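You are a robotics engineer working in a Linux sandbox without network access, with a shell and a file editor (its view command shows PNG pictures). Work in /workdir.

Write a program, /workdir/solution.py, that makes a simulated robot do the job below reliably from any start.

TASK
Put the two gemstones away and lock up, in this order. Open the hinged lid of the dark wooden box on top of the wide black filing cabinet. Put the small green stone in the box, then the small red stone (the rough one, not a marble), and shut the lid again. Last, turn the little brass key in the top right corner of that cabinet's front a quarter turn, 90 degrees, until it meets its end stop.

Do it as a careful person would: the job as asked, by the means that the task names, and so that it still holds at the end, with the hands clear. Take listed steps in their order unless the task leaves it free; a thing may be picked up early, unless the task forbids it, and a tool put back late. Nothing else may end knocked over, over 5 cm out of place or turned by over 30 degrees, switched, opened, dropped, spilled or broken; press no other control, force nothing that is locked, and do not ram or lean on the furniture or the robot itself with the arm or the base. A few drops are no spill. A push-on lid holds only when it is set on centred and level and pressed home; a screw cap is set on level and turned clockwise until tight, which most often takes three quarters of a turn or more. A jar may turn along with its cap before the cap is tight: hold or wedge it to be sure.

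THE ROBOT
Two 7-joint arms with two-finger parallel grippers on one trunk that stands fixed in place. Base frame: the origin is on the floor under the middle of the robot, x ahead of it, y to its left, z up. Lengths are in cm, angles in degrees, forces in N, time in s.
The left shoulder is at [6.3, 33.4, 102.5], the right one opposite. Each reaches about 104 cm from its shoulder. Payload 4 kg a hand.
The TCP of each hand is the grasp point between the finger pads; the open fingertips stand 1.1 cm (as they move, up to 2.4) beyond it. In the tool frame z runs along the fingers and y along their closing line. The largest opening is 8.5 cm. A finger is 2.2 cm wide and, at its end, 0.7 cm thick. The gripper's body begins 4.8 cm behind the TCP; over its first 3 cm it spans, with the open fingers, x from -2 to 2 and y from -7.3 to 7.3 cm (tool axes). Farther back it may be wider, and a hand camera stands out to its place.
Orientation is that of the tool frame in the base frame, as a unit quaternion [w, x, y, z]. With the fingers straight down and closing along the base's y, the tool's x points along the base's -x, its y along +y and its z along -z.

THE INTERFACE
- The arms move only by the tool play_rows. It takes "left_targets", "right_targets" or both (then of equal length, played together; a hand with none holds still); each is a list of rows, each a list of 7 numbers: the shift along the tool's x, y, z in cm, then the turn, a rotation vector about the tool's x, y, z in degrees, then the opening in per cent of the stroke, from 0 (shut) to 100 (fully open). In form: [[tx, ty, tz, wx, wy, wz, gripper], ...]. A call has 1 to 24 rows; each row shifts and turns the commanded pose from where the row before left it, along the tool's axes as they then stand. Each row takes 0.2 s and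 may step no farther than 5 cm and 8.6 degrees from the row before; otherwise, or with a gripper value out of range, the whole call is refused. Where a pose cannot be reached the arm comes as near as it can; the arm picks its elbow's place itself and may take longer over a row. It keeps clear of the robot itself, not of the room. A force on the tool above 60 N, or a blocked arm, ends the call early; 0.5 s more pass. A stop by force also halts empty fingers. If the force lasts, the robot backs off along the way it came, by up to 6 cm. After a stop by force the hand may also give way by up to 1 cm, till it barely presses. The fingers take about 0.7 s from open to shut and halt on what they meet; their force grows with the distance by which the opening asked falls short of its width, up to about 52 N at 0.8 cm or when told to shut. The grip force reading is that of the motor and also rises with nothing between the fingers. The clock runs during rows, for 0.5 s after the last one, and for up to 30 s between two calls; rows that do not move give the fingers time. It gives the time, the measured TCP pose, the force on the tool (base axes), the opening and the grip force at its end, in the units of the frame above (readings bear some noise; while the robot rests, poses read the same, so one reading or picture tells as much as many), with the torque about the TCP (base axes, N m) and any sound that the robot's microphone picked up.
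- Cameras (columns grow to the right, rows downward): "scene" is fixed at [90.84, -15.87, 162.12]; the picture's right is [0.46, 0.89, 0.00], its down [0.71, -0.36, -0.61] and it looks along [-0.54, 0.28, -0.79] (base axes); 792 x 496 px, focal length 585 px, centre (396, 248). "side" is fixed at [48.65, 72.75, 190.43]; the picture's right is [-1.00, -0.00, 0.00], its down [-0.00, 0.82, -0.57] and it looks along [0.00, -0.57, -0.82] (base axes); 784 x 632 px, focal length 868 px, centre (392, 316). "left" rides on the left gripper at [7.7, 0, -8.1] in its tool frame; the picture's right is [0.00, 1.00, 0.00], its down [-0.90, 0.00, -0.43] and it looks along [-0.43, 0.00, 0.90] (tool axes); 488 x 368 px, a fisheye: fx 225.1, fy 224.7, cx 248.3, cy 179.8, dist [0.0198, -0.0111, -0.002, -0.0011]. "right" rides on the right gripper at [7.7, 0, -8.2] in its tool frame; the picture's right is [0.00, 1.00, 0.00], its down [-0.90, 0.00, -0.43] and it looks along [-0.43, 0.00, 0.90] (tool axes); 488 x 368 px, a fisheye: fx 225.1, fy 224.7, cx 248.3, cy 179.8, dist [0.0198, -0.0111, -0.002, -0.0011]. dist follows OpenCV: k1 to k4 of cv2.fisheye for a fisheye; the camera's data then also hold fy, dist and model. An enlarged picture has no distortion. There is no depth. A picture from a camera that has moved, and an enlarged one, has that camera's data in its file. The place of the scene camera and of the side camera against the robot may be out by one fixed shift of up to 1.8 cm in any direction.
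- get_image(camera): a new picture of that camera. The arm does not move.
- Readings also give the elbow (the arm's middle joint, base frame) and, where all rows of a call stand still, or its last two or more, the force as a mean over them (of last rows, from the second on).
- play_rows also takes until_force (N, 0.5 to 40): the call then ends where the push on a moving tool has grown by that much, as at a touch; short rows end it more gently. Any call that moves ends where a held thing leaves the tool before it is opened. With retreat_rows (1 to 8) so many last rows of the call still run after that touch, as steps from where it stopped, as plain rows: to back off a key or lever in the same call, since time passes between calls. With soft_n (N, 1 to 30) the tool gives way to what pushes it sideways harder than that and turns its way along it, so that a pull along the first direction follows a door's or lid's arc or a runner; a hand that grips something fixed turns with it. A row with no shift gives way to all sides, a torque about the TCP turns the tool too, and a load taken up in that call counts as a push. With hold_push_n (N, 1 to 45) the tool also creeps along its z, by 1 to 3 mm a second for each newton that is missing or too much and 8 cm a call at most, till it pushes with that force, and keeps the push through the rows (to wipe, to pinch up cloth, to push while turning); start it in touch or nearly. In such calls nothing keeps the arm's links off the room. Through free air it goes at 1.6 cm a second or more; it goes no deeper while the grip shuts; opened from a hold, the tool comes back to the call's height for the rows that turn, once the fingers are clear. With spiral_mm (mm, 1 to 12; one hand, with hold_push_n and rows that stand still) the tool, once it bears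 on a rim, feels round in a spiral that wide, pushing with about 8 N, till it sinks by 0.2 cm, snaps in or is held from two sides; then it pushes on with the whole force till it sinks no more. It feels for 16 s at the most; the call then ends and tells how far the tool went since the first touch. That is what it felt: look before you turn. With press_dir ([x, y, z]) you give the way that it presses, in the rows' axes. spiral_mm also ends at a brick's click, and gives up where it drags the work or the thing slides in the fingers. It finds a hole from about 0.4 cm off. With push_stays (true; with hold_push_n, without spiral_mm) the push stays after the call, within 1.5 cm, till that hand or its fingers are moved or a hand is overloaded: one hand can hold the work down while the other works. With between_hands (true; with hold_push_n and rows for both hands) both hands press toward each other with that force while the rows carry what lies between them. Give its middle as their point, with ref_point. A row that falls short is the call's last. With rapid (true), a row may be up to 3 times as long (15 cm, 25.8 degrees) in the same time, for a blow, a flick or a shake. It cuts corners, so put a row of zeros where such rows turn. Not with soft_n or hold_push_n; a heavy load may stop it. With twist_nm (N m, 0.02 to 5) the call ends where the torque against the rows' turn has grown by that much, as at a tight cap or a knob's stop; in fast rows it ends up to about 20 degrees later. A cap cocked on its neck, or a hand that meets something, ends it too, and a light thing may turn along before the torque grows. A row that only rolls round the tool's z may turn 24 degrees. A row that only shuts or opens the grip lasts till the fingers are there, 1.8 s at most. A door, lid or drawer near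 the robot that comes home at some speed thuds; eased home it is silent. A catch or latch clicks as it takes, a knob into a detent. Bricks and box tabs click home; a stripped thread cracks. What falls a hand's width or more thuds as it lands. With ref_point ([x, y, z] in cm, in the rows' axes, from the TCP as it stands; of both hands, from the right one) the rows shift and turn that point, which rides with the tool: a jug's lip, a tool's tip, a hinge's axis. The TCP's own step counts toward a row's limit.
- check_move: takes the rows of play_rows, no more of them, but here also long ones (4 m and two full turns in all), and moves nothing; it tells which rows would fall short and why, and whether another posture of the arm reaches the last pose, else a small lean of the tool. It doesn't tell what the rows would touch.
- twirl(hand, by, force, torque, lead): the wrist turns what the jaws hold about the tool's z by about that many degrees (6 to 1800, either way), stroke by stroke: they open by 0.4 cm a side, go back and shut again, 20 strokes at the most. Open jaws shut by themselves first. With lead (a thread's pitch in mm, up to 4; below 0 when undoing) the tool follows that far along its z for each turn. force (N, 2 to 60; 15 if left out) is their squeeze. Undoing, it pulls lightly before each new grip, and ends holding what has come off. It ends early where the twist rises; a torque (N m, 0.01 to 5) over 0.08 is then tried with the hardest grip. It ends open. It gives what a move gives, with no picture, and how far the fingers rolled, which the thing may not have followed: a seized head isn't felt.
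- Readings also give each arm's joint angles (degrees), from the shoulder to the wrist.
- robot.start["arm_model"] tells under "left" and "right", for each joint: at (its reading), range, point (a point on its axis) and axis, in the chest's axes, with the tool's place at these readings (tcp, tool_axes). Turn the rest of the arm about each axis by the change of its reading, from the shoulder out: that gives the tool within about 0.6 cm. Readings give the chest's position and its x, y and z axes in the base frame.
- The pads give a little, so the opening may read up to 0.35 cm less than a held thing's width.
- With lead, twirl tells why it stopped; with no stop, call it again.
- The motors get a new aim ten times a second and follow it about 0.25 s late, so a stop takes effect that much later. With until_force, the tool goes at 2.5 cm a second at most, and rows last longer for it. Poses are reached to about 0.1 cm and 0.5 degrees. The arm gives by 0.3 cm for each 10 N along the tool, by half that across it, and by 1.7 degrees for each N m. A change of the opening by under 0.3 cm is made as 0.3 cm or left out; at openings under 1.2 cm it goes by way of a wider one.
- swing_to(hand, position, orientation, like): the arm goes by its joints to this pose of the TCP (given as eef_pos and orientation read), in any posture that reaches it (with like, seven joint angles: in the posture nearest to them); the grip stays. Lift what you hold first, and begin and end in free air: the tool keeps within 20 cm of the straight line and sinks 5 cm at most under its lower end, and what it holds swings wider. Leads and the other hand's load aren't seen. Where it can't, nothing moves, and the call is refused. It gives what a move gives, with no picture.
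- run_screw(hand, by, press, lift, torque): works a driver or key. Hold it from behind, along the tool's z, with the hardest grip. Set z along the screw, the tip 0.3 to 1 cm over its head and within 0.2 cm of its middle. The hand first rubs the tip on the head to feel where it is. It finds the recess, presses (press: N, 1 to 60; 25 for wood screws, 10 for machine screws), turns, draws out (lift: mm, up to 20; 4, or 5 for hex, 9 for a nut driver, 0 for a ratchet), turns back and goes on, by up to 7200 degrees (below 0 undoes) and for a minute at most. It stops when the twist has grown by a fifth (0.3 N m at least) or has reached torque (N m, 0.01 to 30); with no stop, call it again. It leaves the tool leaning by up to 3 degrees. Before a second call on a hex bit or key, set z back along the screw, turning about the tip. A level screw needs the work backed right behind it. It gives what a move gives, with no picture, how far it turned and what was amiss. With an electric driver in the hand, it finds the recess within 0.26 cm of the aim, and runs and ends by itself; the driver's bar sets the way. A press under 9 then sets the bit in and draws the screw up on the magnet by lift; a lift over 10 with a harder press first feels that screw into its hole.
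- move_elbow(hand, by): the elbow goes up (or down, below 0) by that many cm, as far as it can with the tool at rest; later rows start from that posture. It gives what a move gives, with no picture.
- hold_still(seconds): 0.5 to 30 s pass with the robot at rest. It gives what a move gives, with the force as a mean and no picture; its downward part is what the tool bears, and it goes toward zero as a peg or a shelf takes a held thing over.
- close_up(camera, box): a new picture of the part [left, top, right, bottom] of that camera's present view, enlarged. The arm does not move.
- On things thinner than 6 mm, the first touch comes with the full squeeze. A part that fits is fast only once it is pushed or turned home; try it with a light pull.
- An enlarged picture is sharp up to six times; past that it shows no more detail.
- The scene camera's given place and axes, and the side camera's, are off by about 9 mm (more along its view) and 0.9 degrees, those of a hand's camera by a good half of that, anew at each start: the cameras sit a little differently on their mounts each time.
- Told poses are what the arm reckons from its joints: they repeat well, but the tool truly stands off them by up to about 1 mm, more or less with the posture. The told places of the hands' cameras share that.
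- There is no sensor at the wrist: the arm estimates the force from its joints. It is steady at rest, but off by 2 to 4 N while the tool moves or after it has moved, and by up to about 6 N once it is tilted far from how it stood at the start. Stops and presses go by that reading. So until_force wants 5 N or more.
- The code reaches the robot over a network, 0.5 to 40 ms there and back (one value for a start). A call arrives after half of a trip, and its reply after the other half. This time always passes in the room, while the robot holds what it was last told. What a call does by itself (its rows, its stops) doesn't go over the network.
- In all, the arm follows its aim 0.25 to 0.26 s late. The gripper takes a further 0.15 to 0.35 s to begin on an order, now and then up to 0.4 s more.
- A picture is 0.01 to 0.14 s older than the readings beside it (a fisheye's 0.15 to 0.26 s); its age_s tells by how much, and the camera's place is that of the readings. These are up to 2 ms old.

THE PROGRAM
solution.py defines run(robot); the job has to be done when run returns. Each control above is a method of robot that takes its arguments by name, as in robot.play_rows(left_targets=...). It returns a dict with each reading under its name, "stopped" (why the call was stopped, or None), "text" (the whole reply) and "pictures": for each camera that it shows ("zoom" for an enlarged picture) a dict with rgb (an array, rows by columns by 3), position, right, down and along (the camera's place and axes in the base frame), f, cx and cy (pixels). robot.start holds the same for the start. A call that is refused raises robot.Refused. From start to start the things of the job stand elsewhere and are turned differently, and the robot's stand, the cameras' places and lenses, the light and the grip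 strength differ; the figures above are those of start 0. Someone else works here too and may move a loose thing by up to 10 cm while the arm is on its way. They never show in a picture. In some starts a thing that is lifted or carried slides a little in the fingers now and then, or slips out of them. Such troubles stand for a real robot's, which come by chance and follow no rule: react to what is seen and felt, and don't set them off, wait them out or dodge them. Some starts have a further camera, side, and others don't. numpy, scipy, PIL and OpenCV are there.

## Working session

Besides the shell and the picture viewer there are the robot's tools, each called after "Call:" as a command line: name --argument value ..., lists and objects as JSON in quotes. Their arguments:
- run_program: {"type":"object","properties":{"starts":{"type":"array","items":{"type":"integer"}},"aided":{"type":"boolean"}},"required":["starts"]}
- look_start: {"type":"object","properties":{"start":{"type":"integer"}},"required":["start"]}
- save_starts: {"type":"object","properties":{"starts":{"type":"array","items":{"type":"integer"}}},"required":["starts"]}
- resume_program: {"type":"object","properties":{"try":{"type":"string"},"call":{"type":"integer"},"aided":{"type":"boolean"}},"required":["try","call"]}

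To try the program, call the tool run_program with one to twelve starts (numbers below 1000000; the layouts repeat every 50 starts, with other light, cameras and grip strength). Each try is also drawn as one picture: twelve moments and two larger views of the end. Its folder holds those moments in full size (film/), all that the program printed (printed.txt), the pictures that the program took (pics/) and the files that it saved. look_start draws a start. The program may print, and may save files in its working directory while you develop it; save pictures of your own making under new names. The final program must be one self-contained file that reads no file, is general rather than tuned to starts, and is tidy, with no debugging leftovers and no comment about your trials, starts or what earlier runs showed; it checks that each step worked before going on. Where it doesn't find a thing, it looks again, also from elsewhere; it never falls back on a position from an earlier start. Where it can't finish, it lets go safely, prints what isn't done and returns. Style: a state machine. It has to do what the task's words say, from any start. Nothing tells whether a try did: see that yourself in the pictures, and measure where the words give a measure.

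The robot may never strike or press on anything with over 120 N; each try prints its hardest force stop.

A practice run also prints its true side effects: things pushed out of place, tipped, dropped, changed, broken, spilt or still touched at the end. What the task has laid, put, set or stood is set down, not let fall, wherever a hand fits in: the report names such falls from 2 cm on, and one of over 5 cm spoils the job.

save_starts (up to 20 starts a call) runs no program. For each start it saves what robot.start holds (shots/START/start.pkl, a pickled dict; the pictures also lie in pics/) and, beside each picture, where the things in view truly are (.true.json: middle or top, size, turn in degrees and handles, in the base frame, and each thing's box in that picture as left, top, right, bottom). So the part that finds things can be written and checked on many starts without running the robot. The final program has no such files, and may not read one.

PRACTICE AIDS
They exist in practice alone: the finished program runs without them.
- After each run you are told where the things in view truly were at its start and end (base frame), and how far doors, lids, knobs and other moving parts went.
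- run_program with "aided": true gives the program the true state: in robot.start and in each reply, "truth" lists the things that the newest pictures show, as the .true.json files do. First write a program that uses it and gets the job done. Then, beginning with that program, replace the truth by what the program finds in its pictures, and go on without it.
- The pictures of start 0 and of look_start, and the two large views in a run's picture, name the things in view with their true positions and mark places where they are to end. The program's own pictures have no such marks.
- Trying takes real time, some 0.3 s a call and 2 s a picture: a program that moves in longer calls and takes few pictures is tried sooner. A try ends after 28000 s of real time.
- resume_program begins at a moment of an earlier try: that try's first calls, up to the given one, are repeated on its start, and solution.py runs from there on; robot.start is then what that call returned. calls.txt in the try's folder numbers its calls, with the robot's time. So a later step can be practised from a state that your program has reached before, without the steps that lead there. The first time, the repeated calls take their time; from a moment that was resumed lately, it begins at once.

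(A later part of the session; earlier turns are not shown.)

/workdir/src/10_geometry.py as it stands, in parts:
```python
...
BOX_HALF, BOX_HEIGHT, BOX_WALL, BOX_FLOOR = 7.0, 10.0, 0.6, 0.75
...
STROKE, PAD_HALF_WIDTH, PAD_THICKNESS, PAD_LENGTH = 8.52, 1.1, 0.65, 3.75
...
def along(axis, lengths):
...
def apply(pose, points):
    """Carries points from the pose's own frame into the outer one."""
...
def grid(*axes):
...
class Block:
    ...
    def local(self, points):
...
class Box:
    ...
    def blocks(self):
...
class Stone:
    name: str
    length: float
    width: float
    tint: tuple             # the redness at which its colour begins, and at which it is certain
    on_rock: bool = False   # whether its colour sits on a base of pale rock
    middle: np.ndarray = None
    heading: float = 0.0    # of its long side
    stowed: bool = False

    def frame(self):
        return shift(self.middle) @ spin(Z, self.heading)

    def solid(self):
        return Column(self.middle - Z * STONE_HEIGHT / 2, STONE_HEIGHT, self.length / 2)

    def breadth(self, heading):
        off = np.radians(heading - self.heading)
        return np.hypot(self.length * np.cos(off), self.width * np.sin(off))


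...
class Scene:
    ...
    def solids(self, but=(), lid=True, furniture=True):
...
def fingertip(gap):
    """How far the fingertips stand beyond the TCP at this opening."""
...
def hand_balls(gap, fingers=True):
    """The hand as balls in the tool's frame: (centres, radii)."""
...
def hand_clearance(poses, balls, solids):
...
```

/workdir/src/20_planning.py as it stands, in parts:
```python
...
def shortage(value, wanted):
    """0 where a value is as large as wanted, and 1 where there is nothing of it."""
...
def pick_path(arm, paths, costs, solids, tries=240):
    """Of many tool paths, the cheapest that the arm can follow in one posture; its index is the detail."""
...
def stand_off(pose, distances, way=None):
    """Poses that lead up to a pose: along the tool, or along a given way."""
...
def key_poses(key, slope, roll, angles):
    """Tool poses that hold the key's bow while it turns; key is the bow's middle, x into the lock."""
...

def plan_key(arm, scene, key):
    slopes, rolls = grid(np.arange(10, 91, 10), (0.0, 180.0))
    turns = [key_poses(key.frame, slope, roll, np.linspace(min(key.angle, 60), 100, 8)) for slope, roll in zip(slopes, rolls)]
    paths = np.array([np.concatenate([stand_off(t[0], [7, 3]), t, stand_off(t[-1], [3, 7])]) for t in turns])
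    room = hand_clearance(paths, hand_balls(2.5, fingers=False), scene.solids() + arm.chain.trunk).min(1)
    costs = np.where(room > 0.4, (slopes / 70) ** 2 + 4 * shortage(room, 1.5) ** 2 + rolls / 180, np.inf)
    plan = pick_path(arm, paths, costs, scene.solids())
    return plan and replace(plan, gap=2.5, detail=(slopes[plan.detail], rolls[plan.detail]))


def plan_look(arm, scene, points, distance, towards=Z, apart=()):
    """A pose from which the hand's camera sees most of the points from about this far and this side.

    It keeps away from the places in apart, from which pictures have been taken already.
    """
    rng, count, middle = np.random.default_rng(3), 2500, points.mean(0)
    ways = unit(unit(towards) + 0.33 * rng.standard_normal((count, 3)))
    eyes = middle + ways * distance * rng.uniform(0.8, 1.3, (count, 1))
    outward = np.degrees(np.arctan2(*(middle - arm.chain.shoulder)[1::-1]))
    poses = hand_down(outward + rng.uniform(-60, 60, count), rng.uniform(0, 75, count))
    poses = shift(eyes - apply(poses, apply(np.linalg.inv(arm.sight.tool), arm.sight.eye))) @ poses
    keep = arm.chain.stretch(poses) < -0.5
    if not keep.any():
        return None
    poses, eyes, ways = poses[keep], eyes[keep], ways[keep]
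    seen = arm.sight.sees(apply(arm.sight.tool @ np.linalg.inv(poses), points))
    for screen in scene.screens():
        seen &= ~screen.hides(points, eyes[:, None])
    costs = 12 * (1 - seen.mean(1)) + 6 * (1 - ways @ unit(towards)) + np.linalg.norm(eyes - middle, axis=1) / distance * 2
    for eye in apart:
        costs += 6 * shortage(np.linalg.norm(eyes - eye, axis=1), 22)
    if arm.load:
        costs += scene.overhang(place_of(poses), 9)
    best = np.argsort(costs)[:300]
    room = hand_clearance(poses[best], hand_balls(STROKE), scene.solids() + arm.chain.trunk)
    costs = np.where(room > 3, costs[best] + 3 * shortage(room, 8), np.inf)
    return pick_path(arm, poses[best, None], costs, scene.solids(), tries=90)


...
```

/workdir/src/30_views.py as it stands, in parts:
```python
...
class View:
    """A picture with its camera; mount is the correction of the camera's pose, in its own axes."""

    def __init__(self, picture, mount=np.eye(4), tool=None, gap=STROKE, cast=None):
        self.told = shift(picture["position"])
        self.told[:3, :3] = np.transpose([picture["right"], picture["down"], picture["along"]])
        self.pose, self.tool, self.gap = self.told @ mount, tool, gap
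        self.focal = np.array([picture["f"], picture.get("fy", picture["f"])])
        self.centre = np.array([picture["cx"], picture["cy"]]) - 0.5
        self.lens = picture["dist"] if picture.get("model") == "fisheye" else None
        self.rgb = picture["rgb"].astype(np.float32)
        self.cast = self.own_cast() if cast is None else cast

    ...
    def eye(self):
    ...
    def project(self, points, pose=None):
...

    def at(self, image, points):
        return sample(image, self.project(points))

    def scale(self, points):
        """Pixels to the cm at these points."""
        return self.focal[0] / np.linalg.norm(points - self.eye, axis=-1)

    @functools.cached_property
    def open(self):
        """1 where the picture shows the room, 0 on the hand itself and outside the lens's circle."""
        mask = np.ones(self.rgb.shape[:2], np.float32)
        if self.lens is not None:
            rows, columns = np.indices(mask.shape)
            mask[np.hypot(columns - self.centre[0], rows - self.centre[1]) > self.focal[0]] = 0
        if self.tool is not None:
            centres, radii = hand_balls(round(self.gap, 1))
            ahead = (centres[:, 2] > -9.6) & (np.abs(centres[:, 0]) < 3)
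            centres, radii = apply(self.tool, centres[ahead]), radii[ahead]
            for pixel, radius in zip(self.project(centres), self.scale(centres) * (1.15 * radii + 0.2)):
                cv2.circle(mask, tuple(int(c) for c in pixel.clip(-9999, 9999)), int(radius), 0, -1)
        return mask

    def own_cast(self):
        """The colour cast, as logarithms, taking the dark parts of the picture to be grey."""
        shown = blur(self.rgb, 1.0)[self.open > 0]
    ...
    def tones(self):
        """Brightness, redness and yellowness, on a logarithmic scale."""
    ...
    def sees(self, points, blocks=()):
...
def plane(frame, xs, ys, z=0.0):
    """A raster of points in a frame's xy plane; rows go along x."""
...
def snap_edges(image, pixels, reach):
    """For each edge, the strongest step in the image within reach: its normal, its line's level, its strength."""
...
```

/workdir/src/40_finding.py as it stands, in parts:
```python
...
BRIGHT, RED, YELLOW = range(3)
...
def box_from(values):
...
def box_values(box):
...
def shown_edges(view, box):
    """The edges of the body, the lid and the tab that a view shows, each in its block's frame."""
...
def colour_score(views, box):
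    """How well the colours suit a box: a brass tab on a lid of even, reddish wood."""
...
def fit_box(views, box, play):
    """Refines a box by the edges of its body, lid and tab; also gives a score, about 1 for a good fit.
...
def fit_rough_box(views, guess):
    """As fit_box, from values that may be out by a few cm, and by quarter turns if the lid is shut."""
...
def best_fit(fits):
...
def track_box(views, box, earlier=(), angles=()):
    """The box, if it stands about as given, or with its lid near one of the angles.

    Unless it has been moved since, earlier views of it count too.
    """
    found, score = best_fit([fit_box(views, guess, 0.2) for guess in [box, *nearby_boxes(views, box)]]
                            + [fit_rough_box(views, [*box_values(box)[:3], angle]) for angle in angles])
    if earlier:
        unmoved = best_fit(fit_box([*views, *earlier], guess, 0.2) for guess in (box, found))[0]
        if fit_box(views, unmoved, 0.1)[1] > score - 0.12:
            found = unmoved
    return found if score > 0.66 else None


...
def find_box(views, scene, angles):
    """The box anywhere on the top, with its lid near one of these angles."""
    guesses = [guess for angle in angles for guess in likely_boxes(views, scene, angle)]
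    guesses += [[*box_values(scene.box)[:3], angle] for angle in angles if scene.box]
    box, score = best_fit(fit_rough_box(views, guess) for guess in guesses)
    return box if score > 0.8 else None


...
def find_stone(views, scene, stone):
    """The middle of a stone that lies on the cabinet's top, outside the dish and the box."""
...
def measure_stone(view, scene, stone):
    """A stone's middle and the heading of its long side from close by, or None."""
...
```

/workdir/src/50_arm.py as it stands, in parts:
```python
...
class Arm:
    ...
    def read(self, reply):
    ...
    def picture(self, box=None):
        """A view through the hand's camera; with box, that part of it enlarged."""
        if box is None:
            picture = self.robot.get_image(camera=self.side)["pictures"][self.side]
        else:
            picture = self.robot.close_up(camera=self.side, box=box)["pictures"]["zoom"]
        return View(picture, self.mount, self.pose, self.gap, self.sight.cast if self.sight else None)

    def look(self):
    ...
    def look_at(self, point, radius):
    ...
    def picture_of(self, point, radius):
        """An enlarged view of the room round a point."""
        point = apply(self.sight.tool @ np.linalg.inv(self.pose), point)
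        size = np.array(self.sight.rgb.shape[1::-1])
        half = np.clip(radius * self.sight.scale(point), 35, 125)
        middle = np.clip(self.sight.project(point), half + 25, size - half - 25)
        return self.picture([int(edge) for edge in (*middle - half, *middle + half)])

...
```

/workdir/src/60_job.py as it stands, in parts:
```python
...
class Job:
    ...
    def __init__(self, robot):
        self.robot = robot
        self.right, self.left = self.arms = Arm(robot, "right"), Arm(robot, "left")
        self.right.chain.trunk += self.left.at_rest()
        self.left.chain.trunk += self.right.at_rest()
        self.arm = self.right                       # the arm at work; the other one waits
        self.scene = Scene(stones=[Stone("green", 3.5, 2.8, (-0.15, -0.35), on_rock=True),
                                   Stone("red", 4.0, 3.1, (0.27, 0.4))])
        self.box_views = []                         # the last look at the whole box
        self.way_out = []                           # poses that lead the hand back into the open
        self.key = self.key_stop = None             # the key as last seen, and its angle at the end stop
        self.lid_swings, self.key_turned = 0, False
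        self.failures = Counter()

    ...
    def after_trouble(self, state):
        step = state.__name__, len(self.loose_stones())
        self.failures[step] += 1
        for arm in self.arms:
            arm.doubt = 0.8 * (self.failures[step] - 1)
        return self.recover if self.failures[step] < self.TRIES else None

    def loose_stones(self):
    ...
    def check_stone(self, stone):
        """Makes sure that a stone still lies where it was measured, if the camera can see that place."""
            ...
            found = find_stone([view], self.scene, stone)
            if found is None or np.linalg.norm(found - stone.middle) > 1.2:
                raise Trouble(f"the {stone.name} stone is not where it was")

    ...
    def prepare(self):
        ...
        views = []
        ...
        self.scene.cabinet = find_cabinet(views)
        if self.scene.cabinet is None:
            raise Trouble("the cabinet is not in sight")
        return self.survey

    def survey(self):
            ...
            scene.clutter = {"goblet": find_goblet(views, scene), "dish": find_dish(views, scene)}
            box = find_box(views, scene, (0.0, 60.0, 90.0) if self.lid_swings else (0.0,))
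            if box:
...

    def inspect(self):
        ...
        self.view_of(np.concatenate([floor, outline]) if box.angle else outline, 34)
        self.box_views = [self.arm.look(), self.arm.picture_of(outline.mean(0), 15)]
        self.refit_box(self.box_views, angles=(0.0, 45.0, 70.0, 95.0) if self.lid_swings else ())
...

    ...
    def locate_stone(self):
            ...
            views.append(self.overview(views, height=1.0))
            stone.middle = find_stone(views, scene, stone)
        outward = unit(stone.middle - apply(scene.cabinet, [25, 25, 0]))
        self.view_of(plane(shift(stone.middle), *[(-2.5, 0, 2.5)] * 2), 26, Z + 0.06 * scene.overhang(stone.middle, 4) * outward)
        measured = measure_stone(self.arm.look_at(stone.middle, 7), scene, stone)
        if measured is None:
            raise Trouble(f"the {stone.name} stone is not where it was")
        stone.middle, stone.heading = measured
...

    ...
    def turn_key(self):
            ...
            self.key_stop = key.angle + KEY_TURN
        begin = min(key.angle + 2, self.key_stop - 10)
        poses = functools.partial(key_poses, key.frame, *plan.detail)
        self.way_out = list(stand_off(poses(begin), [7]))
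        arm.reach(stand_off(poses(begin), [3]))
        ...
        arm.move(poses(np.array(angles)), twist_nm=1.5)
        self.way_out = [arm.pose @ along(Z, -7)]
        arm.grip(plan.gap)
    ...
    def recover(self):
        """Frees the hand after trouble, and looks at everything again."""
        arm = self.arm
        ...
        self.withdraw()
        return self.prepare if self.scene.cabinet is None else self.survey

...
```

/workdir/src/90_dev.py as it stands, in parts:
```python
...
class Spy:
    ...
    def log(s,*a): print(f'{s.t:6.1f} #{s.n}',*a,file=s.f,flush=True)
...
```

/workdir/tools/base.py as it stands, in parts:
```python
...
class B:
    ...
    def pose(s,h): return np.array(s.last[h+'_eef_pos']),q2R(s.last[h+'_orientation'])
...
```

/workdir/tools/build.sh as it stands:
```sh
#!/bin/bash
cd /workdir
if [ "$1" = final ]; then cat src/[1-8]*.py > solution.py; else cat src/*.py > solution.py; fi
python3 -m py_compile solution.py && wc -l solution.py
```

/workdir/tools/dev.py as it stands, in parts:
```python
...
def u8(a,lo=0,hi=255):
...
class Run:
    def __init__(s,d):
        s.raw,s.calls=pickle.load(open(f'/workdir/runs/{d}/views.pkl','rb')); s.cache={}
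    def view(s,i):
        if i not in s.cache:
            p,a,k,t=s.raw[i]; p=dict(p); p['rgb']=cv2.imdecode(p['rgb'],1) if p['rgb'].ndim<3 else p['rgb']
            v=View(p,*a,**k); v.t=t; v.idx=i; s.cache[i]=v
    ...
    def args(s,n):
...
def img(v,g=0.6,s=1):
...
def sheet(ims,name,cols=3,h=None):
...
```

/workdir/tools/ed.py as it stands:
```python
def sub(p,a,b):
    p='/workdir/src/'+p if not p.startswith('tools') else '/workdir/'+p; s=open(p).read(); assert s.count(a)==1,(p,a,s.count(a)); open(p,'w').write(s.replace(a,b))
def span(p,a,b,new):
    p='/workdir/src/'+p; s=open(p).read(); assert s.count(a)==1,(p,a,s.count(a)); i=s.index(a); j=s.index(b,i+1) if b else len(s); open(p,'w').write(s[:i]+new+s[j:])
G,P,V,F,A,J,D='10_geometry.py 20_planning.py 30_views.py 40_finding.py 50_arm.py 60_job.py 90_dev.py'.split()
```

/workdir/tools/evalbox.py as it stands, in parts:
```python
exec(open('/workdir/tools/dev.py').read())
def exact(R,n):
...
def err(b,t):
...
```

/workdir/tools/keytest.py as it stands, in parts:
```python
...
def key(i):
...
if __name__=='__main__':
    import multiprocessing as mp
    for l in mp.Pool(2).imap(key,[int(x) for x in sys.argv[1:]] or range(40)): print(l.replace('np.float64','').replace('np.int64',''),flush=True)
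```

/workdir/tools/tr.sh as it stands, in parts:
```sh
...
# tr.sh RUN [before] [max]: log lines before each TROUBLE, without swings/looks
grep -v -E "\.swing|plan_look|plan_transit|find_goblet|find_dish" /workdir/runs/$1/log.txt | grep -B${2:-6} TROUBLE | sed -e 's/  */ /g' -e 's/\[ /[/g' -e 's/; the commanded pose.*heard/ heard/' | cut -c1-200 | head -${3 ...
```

```bash
cd /workdir; cat > /tmp/e.py <<'EOF'
exec(open('/workdir/tools/ed.py').read())
# key: lead
span(P,"def plan_key(arm, scene, key):","def plan_look(",'''def plan_key(arm, scene, key):
    """A hold on the key's bow; where room is short, the hand leads the bow and the closing fingers turn it."""
    slopes, rolls, leads = grid(np.arange(20, 91, 5), (0.0, 180.0), (0, 15, 30))
    turns = [key_poses(key.frame, slope, roll, np.linspace(min(key.angle + lead, 60), 100, 8))
             for slope, roll, lead in zip(slopes, rolls, leads)]
    paths = np.array([np.concatenate([stand_off(t[0], [6, 3]), t, stand_off(t[-1], [3, 6])]) for t in turns])
    room = hand_clearance(paths, hand_balls(2.5, fingers=False), scene.solids() + arm.chain.trunk).min(1)
    costs = np.where(room > 0.4, (slopes / 70) ** 2 + 6 * shortage(room, 2.0) ** 2 + rolls / 180 + leads / 8, np.inf)
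    plan = pick_path(arm, paths, costs, scene.solids())
    return plan and replace(plan, gap=2.5, detail=(slopes[plan.detail], rolls[plan.detail], leads[plan.detail]))


''')
sub(J,"""        begin = min(key.angle + 2, self.key_stop - 10)
        poses = functools.partial(key_poses, key.frame, *plan.detail)
        self.way_out = list(stand_off(poses(begin), [7]))""","""        slope, roll, lead = plan.detail
        begin = min(key.angle + 2 + lead, self.key_stop - 10)
        poses = functools.partial(key_poses, key.frame, slope, roll)
        self.way_out = list(stand_off(poses(begin), [6]))""")
sub(J,"self.way_out = [arm.pose @ along(Z, -7)]","self.way_out = [arm.pose @ along(Z, -6)]")
# mask of the load
sub(V,'''    def __init__(self, picture, mount=np.eye(4), tool=None, gap=STROKE, cast=None):
''','''    def __init__(self, picture, mount, tool, gap=STROKE, cast=None, loaded=False):
''')
sub(V,"self.pose, self.tool, self.gap = self.told @ mount, tool, gap","self.pose, self.tool, self.gap, self.loaded = self.told @ mount, tool, gap, loaded")
span(V,'''        if self.tool is not None:
            centres''',"        return mask",'''        centres, radii = hand_balls(round(self.gap, 1))
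        ahead = (centres[:, 2] > -9.6) & (np.abs(centres[:, 0]) < 3)
        centres, radii = centres[ahead], radii[ahead]
        if self.loaded:
            centres, radii = np.vstack([centres, (fingertip(self.gap) - 0.7) * Z]), np.append(radii, 1.7)
        centres = apply(self.tool, centres)
        for pixel, radius in zip(self.project(centres), self.scale(centres) * (1.15 * radii + 0.2)):
            cv2.circle(mask, tuple(int(c) for c in pixel.clip(-9999, 9999)), int(radius), 0, -1)
''')
sub(V,"0 on the hand itself and outside","0 on the hand with its load and outside")
sub(A,"return View(picture, self.mount, self.pose, self.gap, self.sight.cast if self.sight else None)",
"return View(picture, self.mount, self.pose, self.gap, self.sight and self.sight.cast, bool(self.load))")
EOF
python3 /tmp/e.py; sed -i 's/^            p,a,k,t=s.raw\[i\]; p=dict(p);/            p,a,k,t=s.raw[i]; k=dict(k,loaded=True) if len(a)==4 and 1.9<a[2]<3.15 and s.carry(t) else k; p=dict(p);/' tools/dev.py
python3 - <<'EOF'
s=open('/workdir/tools/dev.py').read()
s=s.replace("""; s.cache={}
""","""; s.cache={}; s.states=[(float(l.split()[0]),l.split()[2]) for l in open(f'/workdir/runs/{d}/log.txt') if len(l.split())==3 and l.split()[2].isupper()]
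    def state(s,t): return [n for u,n in s.states if u<t][-1]
    def carry(s,t): return s.state(t) in('STOW_STONE','SURVEY','INSPECT')
""",1)
open('/workdir/tools/dev.py','w').write(s)
EOF
python3 tools/keytest.py 2 34 19 4 21 15 0 6| cut -c1-130
cat > tools/sep.py <<'EOF'
__name__='x'
exec(open('/workdir/tools/evalbox.py').read())
for kv in os.environ.get('SET','').split(';'): exec(kv)
def one(d):
    R=Run(d); out=[]; rng=np.random.default_rng(0); last=None
    for n,c in enumerate(R.calls):
        if c[0] not in('find_box','track_box'): continue
        try: t=exact(R,n)
        except KeyError: continue
        vs=R.args(n)[0]; st=R.state(c[1])[:4]
        if len(out)>17 or len(vs)>3 or (st in('OPEN','SHUT') and len(vs)==2 and False): continue
        g=box_from(box_values(t)+rng.normal(0,1,4)*[.1,.1,.5,.7*(t.angle>0)])
        f,s=fit_box(vs,g,0.2); cs=colour_score(vs,f); e=np.linalg.norm(err(f,t)[1])
        bad=[]
        for k in range(4):
            a=rng.uniform(0,6.28); r=rng.uniform(3,10); v=box_values(t)+[r*np.cos(a),r*np.sin(a),rng.normal(0,15),0]
            if k>1 and t.angle: v[2]+=90*rng.integers(0,4); v[3]=rng.choice([0,60,90])
            for b,sb in ([fit_box(vs,box_from(v),0.2),fit_rough_box(vs,v)]):
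                if np.linalg.norm(err(b,t)[1])>1.5: bad.append((sb,colour_score(vs,b)))
        out.append((d,n,st,len(vs),t.angle,e,s,cs,*max(bad,default=(0,0))))
    return out
import multiprocessing as mp
O=sum(mp.Pool(2).map(one,sys.argv[1:],1),[])
pickle.dump(O,open('/tmp/sep.pkl','wb'))
for st in('SURV','INSP','OPEN','STOW','SHUT'):
    for op in(0,1):
        S=np.array([o[5:] for o in O if o[2]==st and (o[4]>0)==op])
        if len(S): print(st,'open' if op else 'shut',len(S),'err',np.percentile(S[:,0],[50,100]),'true',np.percentile(S[:,1],[0,10,50]),'col',np.percentile(S[:,2],[0,50]),'false',np.percentile(S[:,3],[50,90,100]),'col',np.percentile(S[:,4],[50]))
EOF
sed -i 's/^__name__=.x.$/_n=__name__; __name__="x"/; s/^import multiprocessing as mp$/__name__=_n; one.__module__="__main__"\nimport multiprocessing as mp/' tools/sep.py
time python3 tools/sep.py 011_start{2,6,9,10,11,12,13,15}
```

```text
2 [ 48.65 -13.5   70.1 ] box[57.1 -5.4 92.   0. ] r c6.1 ((65), (0.0), (15)) q[ 25.  38.  -1. 137.  -7. -22. -22.]
34 [48.65 -8.5  70.1 ] box[58.7 -1.7 58.   0. ] r c5.1 ((70), (180.0), (0)) q[ 54.  40.  17. 117.  25.  13. 114.]
19 [ 53.65 -18.5   70.1 ] box[ 64.1 -11.5 -28.    0. ] r c3.6 ((55), (0.0), (0)) q[ 39.  44.   7. 135. -35. -31.   1.]
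4 [ 53.65 -13.5   70.1 ] box[  63.8  -11.7 -171.     0. ] r c3.5 ((50), (0.0), (0)) q[ 49.  47.   7. 133. -45. -37.   1.]
21 [ 58.65 -13.5   70.1 ] box[ 66.3 -10.3  -1.    0. ] r c2.8 ((40), (0.0), (0)) q[ 41.  56.  -3. 131. -43. -57.   1.]
15 [53.65 -8.5  70.1 ] box[ 62.   -0.9 -88.    0. ] r c3.3 ((45), (0.0), (0)) q[ 45.  52. -10. 128. -59. -52.  11.]
0 [53.65 -8.5  70.1 ] box[ 65.2   1.2 -77.    0. ] r c3.2 ((50), (0.0), (0)) q[ 58.  48.  11. 126. -57. -30.   7.]
6 [48.65 -8.5  70.1 ] box[66.4  1.  -7.   0. ] r c3.5 ((75), (0.0), (0)) q[ 39.  40.  -1. 111.  35.  24. -71.]
SURV shut 12 err [0.11 0.43] true [0.86 0.89 0.99] col [0.3  0.35] false [0.38 0.5  0.54] col [0.15]
SURV open 19 err [0.29 0.89] true [0.54 0.73 0.83] col [0.1 0.3] false [0.4  0.51 0.55] col [0.12]
INSP shut 19 err [0.09 0.4 ] true [0.92 0.93 1.06] col [0.34 0.35] false [0.35 0.51 0.68] col [0.14]
INSP open 28 err [0.17 0.53] true [0.64 0.84 0.92] col [0.22 0.34] false [0.35 0.54 0.61] col [0.17]
OPEN shut 16 err [0.1  0.44] true [0.76 0.77 0.89] col [0.16 0.28] false [0.39 0.54 0.65] col [0.21]
STOW open 16 err [0.29 0.55] true [0.61 0.63 0.75] col [0.2  0.25] false [0.36 0.48 0.55] col [0.16]
SHUT open 14 err [0.22 0.47] true [0.55 0.84 0.92] col [0.2  0.34] false [0.51 0.82 0.98] col [0.19]
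real	2m22.799s
user	4m26.298s
sys	0m0.824s
```

```bash
cd /workdir; cat > tools/classes.py <<'EOF'
_n=__name__; __name__="x"
exec(open('/workdir/tools/evalbox.py').read())
from collections import defaultdict
def one(d):
    R=Run(d); out=[]; cnt=0
    for n,c in enumerate(R.calls):
        if c[0] not in('find_box','track_box'): continue
        try: t=exact(R,n)
        except KeyError: continue
        vs=R.args(n)[0]; st=R.state(c[1])[:4]; cnt+=1
        if cnt>18 or len(vs)>3: continue
        for v in vs:
            f,s=fit_box([v],t,0.2)
            for bi,(bl,ed) in enumerate(zip(f.blocks(),shown_edges(v,f))):
                if not len(ed): continue
                px=v.project(carry(bl.frame,ed)); nrm,lev,stp=snap_edges(v.tones,px,1.5)
                miss=(nrm*px.mean(1)).sum(-1)-lev; eye=bl.local(v.eye)
                for e,m,s_ in zip(ed,miss,stp):
                    ax=np.abs(e[0]-e[1]).argmax(); mid=e.mean(0); corner=np.sign(mid); corner[ax]=0
                    facing=(corner*eye>bl.half).sum()
                    if bi==0:
                        inner=ax<2 and np.abs(mid[1-ax])<6.5
                        cl=('inner '+('near' if corner[1-ax]*eye[1-ax]>6.4 else 'far')) if inner else ('vert' if ax==2 else 'top' if mid[2]>0 else 'foot')+str(facing)
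                    elif bi==1: cl='lid'+('short' if ax==2 else 'long')+str(facing)
                    else: cl='tab'
                    out.append((t.angle>0,cl,v.lens is None,abs(m)<1,np.tanh(s_/.12)**2,s_))
    return out
__name__=_n; one.__module__="__main__"
import multiprocessing as mp
O=sum(mp.Pool(2).map(one,sys.argv[1:],1),[])
D=defaultdict(list)
for o in O: D[o[:3]].append(o[3:])
for k in sorted(D):
    a=np.array(D[k],float); print('open' if k[0] else 'shut',k[1],'zoom' if k[2] else 'fish',len(a),f'hit {a[:,0].mean():.2f} agree {(a[:,0]*a[:,1]).mean():.2f} step',np.percentile(a[:,2],[25,50,75]))
EOF
time python3 tools/classes.py 011_start{2,6,9,10,11,12,13,15}
```

```text
shut foot1 fish 139 hit 0.80 agree 0.61 step [0.12 0.17 0.23]
shut foot1 zoom 59 hit 0.85 agree 0.65 step [0.15 0.2  0.25]
shut lidlong1 fish 1393 hit 0.84 agree 0.58 step [0.11 0.15 0.26]
shut lidlong1 zoom 864 hit 0.73 agree 0.47 step [0.09 0.13 0.23]
shut lidlong2 fish 262 hit 0.76 agree 0.58 step [0.12 0.18 0.26]
shut lidlong2 zoom 117 hit 0.47 agree 0.32 step [0.08 0.16 0.35]
shut lidshort1 fish 413 hit 0.83 agree 0.64 step [0.11 0.18 0.31]
shut lidshort1 zoom 279 hit 0.76 agree 0.64 step [0.13 0.26 0.45]
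shut lidshort2 fish 63 hit 0.68 agree 0.46 step [0.08 0.14 0.18]
shut tab fish 258 hit 0.86 agree 0.81 step [0.24 0.28 0.34]
shut tab zoom 202 hit 0.83 agree 0.78 step [0.24 0.29 0.35]
shut top1 fish 68 hit 0.87 agree 0.57 step [0.12 0.14 0.2 ]
shut top1 zoom 36 hit 0.64 agree 0.54 step [0.13 0.18 0.28]
shut top2 fish 128 hit 0.80 agree 0.62 step [0.13 0.17 0.23]
shut top2 zoom 42 hit 0.50 agree 0.27 step [0.11 0.14 0.18]
shut vert1 fish 202 hit 0.68 agree 0.53 step [0.13 0.18 0.27]
shut vert1 zoom 140 hit 0.61 agree 0.49 step [0.13 0.18 0.29]
shut vert2 fish 33 hit 0.64 agree 0.35 step [0.09 0.12 0.16]
open foot1 fish 85 hit 0.81 agree 0.60 step [0.1  0.19 0.27]
open foot1 zoom 4 hit 1.00 agree 0.86 step [0.18 0.19 0.21]
open inner far fish 901 hit 0.70 agree 0.57 step [0.14 0.2  0.27]
open inner far zoom 649 hit 0.49 agree 0.36 step [0.09 0.15 0.21]
open inner near fish 107 hit 0.64 agree 0.51 step [0.13 0.19 0.32]
open inner near zoom 20 hit 0.70 agree 0.64 step [0.17 0.28 0.32]
open lidlong1 fish 1609 hit 0.74 agree 0.64 step [0.17 0.28 0.44]
open lidlong1 zoom 1181 hit 0.63 agree 0.54 step [0.15 0.27 0.41]
open lidlong2 fish 386 hit 0.62 agree 0.42 step [0.09 0.17 0.29]
open lidlong2 zoom 254 hit 0.36 agree 0.18 step [0.03 0.09 0.19]
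open lidshort1 fish 794 hit 0.67 agree 0.53 step [0.13 0.24 0.41]
open lidshort1 zoom 596 hit 0.46 agree 0.36 step [0.09 0.18 0.35]
open lidshort2 fish 70 hit 0.87 agree 0.62 step [0.09 0.17 0.24]
open lidshort2 zoom 28 hit 0.39 agree 0.09 step [0.   0.03 0.23]
open tab fish 304 hit 0.71 agree 0.65 step [0.21 0.28 0.36]
open tab zoom 243 hit 0.62 agree 0.57 step [0.18 0.25 0.31]
open top1 fish 931 hit 0.68 agree 0.46 step [0.07 0.16 0.26]
open top1 zoom 668 hit 0.61 agree 0.41 step [0.07 0.14 0.27]
open top2 fish 72 hit 0.56 agree 0.34 step [0.08 0.16 0.24]
open top2 zoom 4 hit 0.25 agree 0.15 step [0.17 0.21 0.25]
open vert1 fish 107 hit 0.77 agree 0.50 step [0.07 0.13 0.19]
open vert1 zoom 8 hit 0.50 agree 0.49 step [0.03 0.17 0.3 ]
open vert2 fish 26 hit 0.42 agree 0.32 step [0.1  0.13 0.2 ]
real	0m13.609s
user	0m22.889s
sys	0m0.850s
```

```bash
cd /workdir; grep -v -E "plan_look|plan_transit|find_goblet|find_dish|\.swing" runs/011_start6/log.txt | sed -e 's/  */ /g' -e 's/\[ /[/g' -e 's/; the commanded pose.*heard/ heard/' | cut -c1-170 | sed -n '28,125p'
```

```text
 84.1 #49 .rows r 1 g100 F [-1.5, -0.5, -1.7] T [0.16, -0.36, -0.08] gap 8.52 0.0 
 85.2 #52 track_box [10] Box true[66.3 1. -7. 97.1] err[-0.2 0.1 0.4 -0.6] tab[0.02 0.04 0.01] 2.2s score [0.9]
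 85.2 #52 find_stowed [11] None green true [52.4, 3.1, 72.9] 118.0 0.0s 
 85.2 #52 find_stowed [12] None red true [63.9, 16.4, 72.9] 151.0 0.0s 
 85.2 #52 LOCATE_STONE
 93.9 #57 measure_stone [13] ([52.27 3.22 72.93], 156.00) green true [52.4, 3.1, 72.9] 118.0 0.0s 
 93.9 #57 PICK_STONE
 93.9 #57 plan_pick r Plan c0.9 gap5.0 ((156.0), (-20)) q[44. 45. -12. 85. 37. 52. 80.] green 0.4s 
 93.9 #57 plan_stow r Plan c0.6 gap2.8 0.001315591462204186 q[23. 46. -7. 68. -3. 48. 11.] green 0.6s 
 100.6 #59 .rows r 1 g59 F [-0.2, 0.6, -1.1] T [-0.01, -0.11, 0.06] gap 5.04 0.1 
 101.6 #61 find_stone [14] [51.21 3.19 72.92] green true [52.4, 3.1, 72.9] 118.0 0.0s 
 103.8 #62 .rows r 4 g59 F [-0.7, -1.7, 0.0] T [0.32, -0.2, 0.19] gap 5.04 0.1 
 106.5 #63 .rows r 7 g59 F [1.5, -1.0, -2.4] T [0.11, -0.1, 0.12] gap 5.04 0.0 
 107.5 #65 find_stone [15] [51.21 3.19 72.92] green true [52.4, 3.1, 72.9] 118.0 0.0s 
 109.5 #66 .rows r 1 g0 F [1.6, 0.3, 0.4] T [-0.09, -0.02, 0.04] gap 2.52 47.8 
 111.4 #67 .rows r 7 g0 F [2.0, 0.5, -0.2] T [-0.08, 0.2, -0.01] gap 2.52 47.9 
 111.4 #67 STOW_STONE
 111.4 #67 plan_stow r Plan c0.7 gap2.5 0.0064422849237895236 q[18. 53. -22. 54. 11. 60. 2.] green 0.7s 
 121.1 #73 track_box [16] None 2.3s score [0.66 0.83]
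 121.1 #73 TROUBLE the box is not where it was
 121.1 #73 RECOVER
 124.4 #74 SURVEY
 132.2 #80 find_box [19] None 7.8s score [0.69]
 144.7 #83 find_box [22] None 13.9s score [0.78]
 163.3 #86 find_box [25] None 21.8s score [0.79]
 191.4 #89 find_box [28] None 31.5s score [0.51]
 191.4 #89 TROUBLE the box is not in sight
 191.4 #89 RECOVER
 222.4 #90 SURVEY
 231.7 #96 find_box [31] None 7.7s score [0.56]
 245.4 #99 find_box [34] None 14.1s score [0.53]
 263.7 #102 find_box [37] None 21.3s score [0.52]
 289.4 #105 find_box [40] None 31.3s score [0.53]
 289.4 #105 TROUBLE the box is not in sight
 289.4 #105 RECOVER
 320.5 #106 SURVEY
 327.6 #112 find_box [43] None 7.5s score [0.56]
 339.8 #115 find_box [46] None 12.9s score [0.71]
 357.5 #118 find_box [49] None 19.9s score [0.7]
 384.4 #121 find_box [52] None 28.9s score [0.73]
 384.4 #121 TROUBLE the box is not in sight
 384.4 #121 RECOVER
 414.6 #122 SURVEY
 425.7 #128 find_box [55] None 6.8s score [0.61]
 436.9 #131 find_box [58] None 13.0s score [0.51]
 454.0 #134 find_box [61] None 20.5s score [0.56]
 480.8 #138 find_box [64] Box true[66.3 1. -7. 97.1] err[-0. -0.1 0.4 -0.1] tab[0. -0.2 -0.03] 29.6s score [0.85]
 480.8 #138 find_stone [65] [64.45 15.69 72.92] red true [63.9, 16.4, 72.9] 151.0 0.1s 
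 480.8 #138 INSPECT
 513.9 #142 track_box [66] Box true[66.3 1. -7. 97.1] err[-0.9 0.1 0.1 -3.1] tab[0.11 -0.03 0.06] 1.9s score [0.87]
 513.9 #142 find_stowed [67] None red true [63.9, 16.4, 72.9] 151.0 0.0s 
 513.9 #142 STOW_STONE
 513.9 #142 plan_stow r Plan c1.0 gap2.4 0.037807181269294624 q[28. 53. 1. 51. -6. 66. 6.] green 0.6s 
 518.5 #143 TROUBLE the right arm was stopped on its way (stopped (right hand): the held thing left the tool; the commanded pose is now the measured one)
 518.5 #143 RECOVER
 519.5 #144 SURVEY
 523.5 #146 .rows r 1 g100 F [0.3, 0.5, -0.7] T [0.0, -0.07, 0.0] gap 8.52 0.1 
 528.1 #151 find_box [70] Box true[66.3 1. -7. 97.1] err[0. -0.1 0.1 -0.1] tab[-0.01 -0.07 -0.08] 7.4s score [0.93]
 528.1 #151 find_stone [71] None green true [66.8, 1.3, 73.6] -154.0 0.0s 
 528.1 #151 find_stone [72] [63.95 16.19 72.92] red true [63.9, 16.4, 72.9] 151.0 0.0s 
 528.1 #151 INSPECT
 539.2 #155 track_box [73] Box true[66.3 1. -7. 97.1] err[-0.1 0.1 0.4 -0.6] tab[0.02 0.01 0.01] 2.0s score [0.91]
 539.2 #155 find_stowed [74] None green true [66.8, 1.3, 73.6] -154.0 0.0s 
 539.2 #155 find_stowed [75] None red true [63.9, 16.4, 72.9] 151.0 0.0s 
 539.2 #155 LOCATE_STONE
 545.1 #158 find_stone [76] None green true [66.8, 1.3, 73.6] -154.0 0.0s 
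 548.4 #161 find_stone [77] None green true [66.8, 1.3, 73.6] -154.0 0.0s 
 553.0 #164 find_stone [78] None green true [66.8, 1.3, 73.6] -154.0 0.1s 
 558.6 #168 find_stone [79] None green true [66.8, 1.3, 73.6] -154.0 0.1s 
 562.2 #171 find_stone [80] None green true [66.8, 1.3, 73.6] -154.0 0.1s 
 562.2 #171 TROUBLE the green stone is not in sight
 562.2 #171 RECOVER
 563.4 #172 SURVEY
 570.3 #178 find_box [83] None 7.3s score [0.74]
 581.3 #181 find_box [86] Box true[66.3 1. -7. 97.1] err[-0.4 -0.5 -2.5 -1.5] tab[0.04 -0.14 -0.06] 13.1s score [0.86]
 581.3 #181 find_stone [87] None green true [66.8, 1.3, 73.6] -154.0 0.0s 
 581.3 #181 find_stone [88] [64.2 16.19 72.92] red true [63.9, 16.4, 72.9] 151.0 0.0s 
 581.3 #181 INSPECT
 598.1 #185 track_box [89] Box true[66.3 1. -7. 97.1] err[-0.2 -0. 0. -0.5] tab[0.02 -0.06 0.04] 1.8s score [0.9]
 598.1 #185 find_stowed [90] None green true [66.8, 1.3, 73.6] -154.0 0.0s 
 598.1 #185 find_stowed [91] None red true [63.9, 16.4, 72.9] 151.0 0.0s 
 598.1 #185 LOCATE_STONE
 604.0 #188 find_stone [92] None green true [66.8, 1.3, 73.6] -154.0 0.0s 
 607.7 #191 find_stone [93] None green true [66.8, 1.3, 73.6] -154.0 0.0s 
 611.4 #194 find_stone [94] None green true [66.8, 1.3, 73.6] -154.0 0.1s 
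 615.4 #197 find_stone [95] None green true [66.8, 1.3, 73.6] -154.0 0.1s 
 619.1 #200 find_stone [96] None green true [66.8, 1.3, 73.6] -154.0 0.1s 
 619.1 #200 TROUBLE the green stone is not in sight
 619.1 #200 RECOVER
 620.2 #201 SURVEY
 629.3 #208 find_box [99] Box true[66.3 1. -7. 97.1] err[0. -0. 0.3 0.1] tab[-0.01 -0.06 -0.02] 7.3s score [0.91]
 629.3 #208 find_stone [100] None green true [66.8, 1.3, 73.6] -154.0 0.0s 
 629.3 #208 find_stone [101] [64.7 15.94 72.92] red true [63.9, 16.4, 72.9] 151.0 0.0s 
 629.3 #208 INSPECT
 640.3 #212 track_box [102] Box true[66.3 1. -7. 97.1] err[-0.3 0.1 -0.2 -1. ] tab[0.05 0.09 0.09] 2.2s score [0.92]
 640.3 #212 find_stowed [103] None green true [66.8, 1.3, 73.6] -154.0 0.0s 
 640.3 #212 find_stowed [104] None red true [63.9, 16.4, 72.9] 151.0 0.0s 
 640.3 #212 LOCATE_STONE
```

```bash
cd /workdir; cat > /tmp/v.py <<'EOF'
exec(open('/workdir/tools/dev.py').read())
R=Run('011_start6'); ims=[]
for n in (74,90):
    vs,b,st=R.args(n); v=vs[1]
    inner=np.arange(-6.2,6.21,0.03); pts=plane(b.frame,inner,inner,BOX_FLOOR+1.3)
    ims+=[img(v),u8(255*(v.at(v.rgb,pts)/255)**.6),u8(v.at(v.tones[...,RED],pts),-.4,.4)]
    print(v.at(v.tones[...,RED],pts).min())
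sheet(ims,'a',3,h=400)
EOF
python3 /tmp/v.py
```

```text
-0.34616822
-0.35293373
```

View /workdir/view/a.jpg

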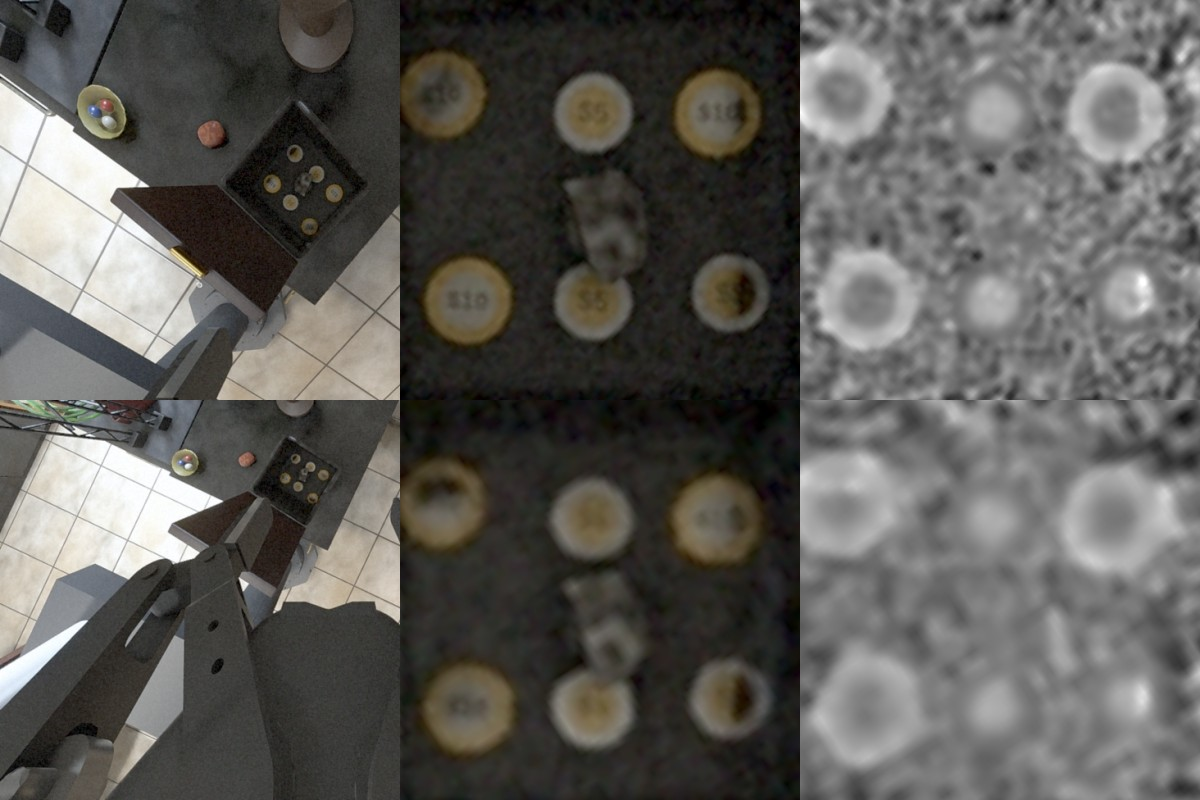

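```bash
cd /workdir; cat > /tmp/v.py <<'EOF'
exec(open('/workdir/tools/dev.py').read())
R=Run('011_start6'); ims=[]
for n in (74,90,103):
    vs,b,st=R.args(n); v=vs[1]
    c=apply(b.frame,10*Z)
    print(v.focal,np.linalg.norm(v.eye-c),v.project(c),vs[0].project(c),vs[0].project(v.eye+10*v.pose[:3,2]),v.gap)
    ims+=[img(vs[0]),img(v)]
sheet(ims,'a',2,h=300)
for d in sorted(glob.glob('/workdir/runs/011*')):
    R=Run(os.path.basename(d)); print([int(p['f']) for p,*_ in R.raw if p.get('model')!='fisheye'])
EOF
python3 /tmp/v.py
```

```text
[296.2 296.2] 32.489541667404396 [359.83 224.59] [220.4   96.23] [247.82 179.27] 8.52
[189.4 189.4] 32.20491853555316 [359.65  97.64] [194.4  198.53] [247.8 179.3] 8.52
[267. 267.] 30.98501798651941 [348.81 179.04] [181.48 138.05] [247.83 179.07] 8.52
[372, 372, 372, 372, 353, 322, 406, 256, 669, 795, 412, 312, 257, 628, 790, 395, 175, 543, 784, 398, 344, 175, 322, 405, 368, 525, 344, 867, 877, 549, 223]
[372, 372, 372, 372, 366, 284, 346, 344, 644, 733, 346, 285, 767, 691, 343, 326, 344, 606, 732, 333, 327, 344, 350, 355, 389, 524, 359, 782, 775, 545, 373]
[372, 372, 372, 372, 351, 353, 365, 347, 597, 777, 391, 322, 656, 788, 406, 343, 322, 664, 794, 389, 326, 270, 322, 355, 350, 517, 228, 847, 839, 519, 228]
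[372, 372, 372, 372, 383, 322, 376, 278, 661, 755, 367, 321, 357, 627, 755, 363, 345, 274, 322, 337, 366, 528, 339, 817, 817, 529, 339]
[372, 372, 372, 372, 359, 322, 384, 341, 679, 766, 385, 315, 349, 633, 766, 367, 343, 342, 322, 387, 352, 516, 435, 840, 849, 517, 435]
[372, 372, 372, 372, 358, 335, 350, 329, 837, 743, 358, 333, 370, 786, 735, 358, 337, 250, 322, 345, 341, 529, 398, 350, 528, 399, 407, 577, 398, 380, 577, 626, 387, 650, 515]
[372, 372, 372, 372, 350, 321, 342, 294, 404, 745, 364, 307, 351, 296, 189, 267, 296, 924, 263]
[372, 372, 372, 372, 353, 358, 363, 414, 627, 757, 369, 334, 341, 598, 773, 369, 335, 356, 333, 341, 355, 375, 351, 535, 511, 810, 810, 535, 514, 378, 535, 515, 823, 823, 534, 511]
```

View /workdir/view/a.jpg

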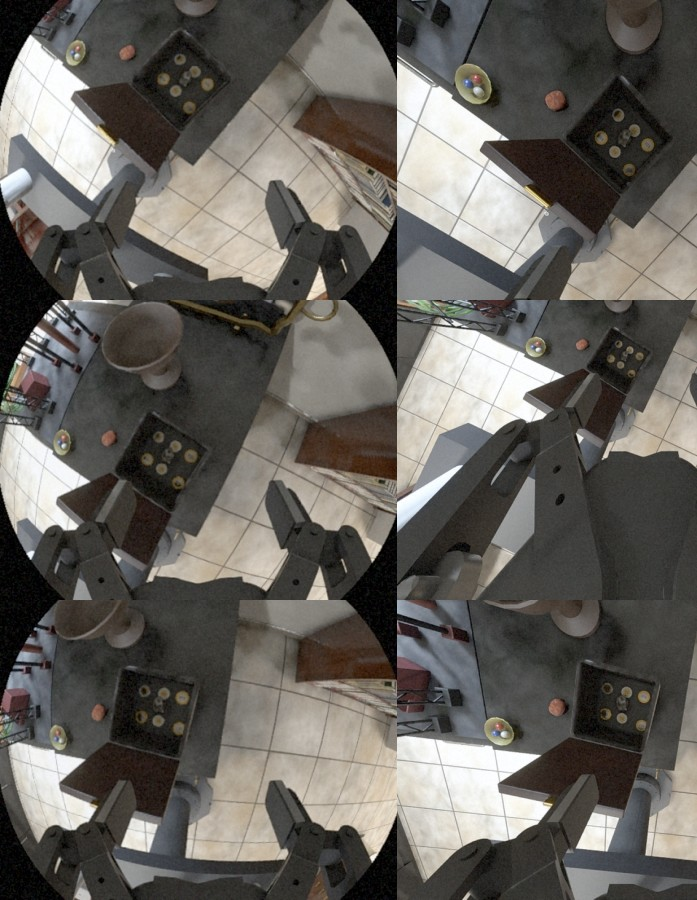

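```bash
cd /workdir; cat > /tmp/e.py <<'EOF'
exec(open('/workdir/tools/ed.py').read())
sub(F,"    return found if score > 0.66 else None","    return found if score > (0.58 if found.angle else 0.7) else None")
sub(F,'''    box, score = best_fit(fit_rough_box(views, guess) for guess in guesses)
    return box if score > 0.8 else None''','''    box, score = best_fit(fit_rough_box(views, guess) for guess in guesses)
    return box if score > (0.68 if box.angle else 0.78) else None''')
sub(J,"box = find_box(views, scene,","box = find_box(views[-3:], scene,")
sub(A,"half = np.clip(radius * self.sight.scale(point), 35, 125)","half = np.clip(radius * self.sight.scale(point), 35, 100)")
# look mask
sub(V,'''    @functools.cached_property
    def open(self):
        """1 where the picture shows the room, 0 on the hand with its load and outside the lens's circle."""
''','''    @functools.cached_property
    def open(self):
        return self.mask(self.gap, self.loaded)

    def mask(self, gap, loaded):
        """1 where the picture shows the room, 0 on the hand with its load and outside the lens's circle."""
''')
sub(V,"hand_balls(round(self.gap, 1))\n        ahead","hand_balls(round(gap, 1))\n        ahead")
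sub(V,'''        if self.loaded:
            centres, radii = np.vstack([centres, (fingertip(self.gap) - 0.7) * Z])''','''        if loaded:
            centres, radii = np.vstack([centres, (fingertip(gap) - 0.7) * Z])''')
sub(P,"    seen = arm.sight.sees(apply(arm.sight.tool @ np.linalg.inv(poses), points))\n",
"""    mask = arm.sight.mask(arm.gap, True) if arm.load else arm.sight.open
    seen = arm.sight.at(mask, apply(arm.sight.tool @ np.linalg.inv(poses), points)) > 0.99
""")
# recovery
sub(J,'''        self.failures[step] += 1
''','''        self.failures[step] += 1
        self.box_lost = state in (self.prepare, self.survey, self.inspect)
''')
sub(J,'''        self.lid_swings, self.key_turned = 0, False
''','''        self.lid_swings, self.box_lost, self.key_turned = 0, False, False
''')
sub(J,"        return self.prepare if self.scene.cabinet is None else self.survey",
"""        if self.scene.cabinet is None:
            return self.prepare
        return self.survey if self.box_lost else self.inspect""")
sub(J,'"""Frees the hand after trouble, and looks at everything again."""','"""Frees the hand after trouble, and has things looked at again."""')
sub(J,'''            if found is None or np.linalg.norm(found - stone.middle) > 1.2:
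                raise''','''            if found is None or np.linalg.norm(found - stone.spot) > 1.2:
                stone.middle = found
                raise''')
sub(J,'''        measured = measure_stone(self.arm.look_at(stone.middle, 7), scene, stone)
        if measured is None:
            raise''','''        view = self.arm.look_at(stone.middle, 7)
        measured, stone.spot = measure_stone(view, scene, stone), find_stone([view], scene, stone)
        if measured is None or stone.spot is None:
            stone.middle = None
            raise''')
sub(J,'''            stone.middle = find_stone(views, scene, stone)
        outward''','''            for missing in [each for each in self.loose_stones() if each.middle is None]:
                missing.middle = find_stone(views, scene, missing)
        outward''')
sub(G,'''    middle: np.ndarray = None
''','''    middle: np.ndarray = None
    spot: np.ndarray = None     # the middle of its coloured part
''')
sub(J,"self.box_views = [self.arm.look(), self.arm.picture_of(outline.mean(0), 15)]",
"self.box_views = [self.arm.look(), self.arm.picture_of(apply(box.frame, 7 * Z), 12)]")
EOF
python3 /tmp/e.py; tools/build.sh; python3 -c "import solution"
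```

```text
1991 solution.py
```

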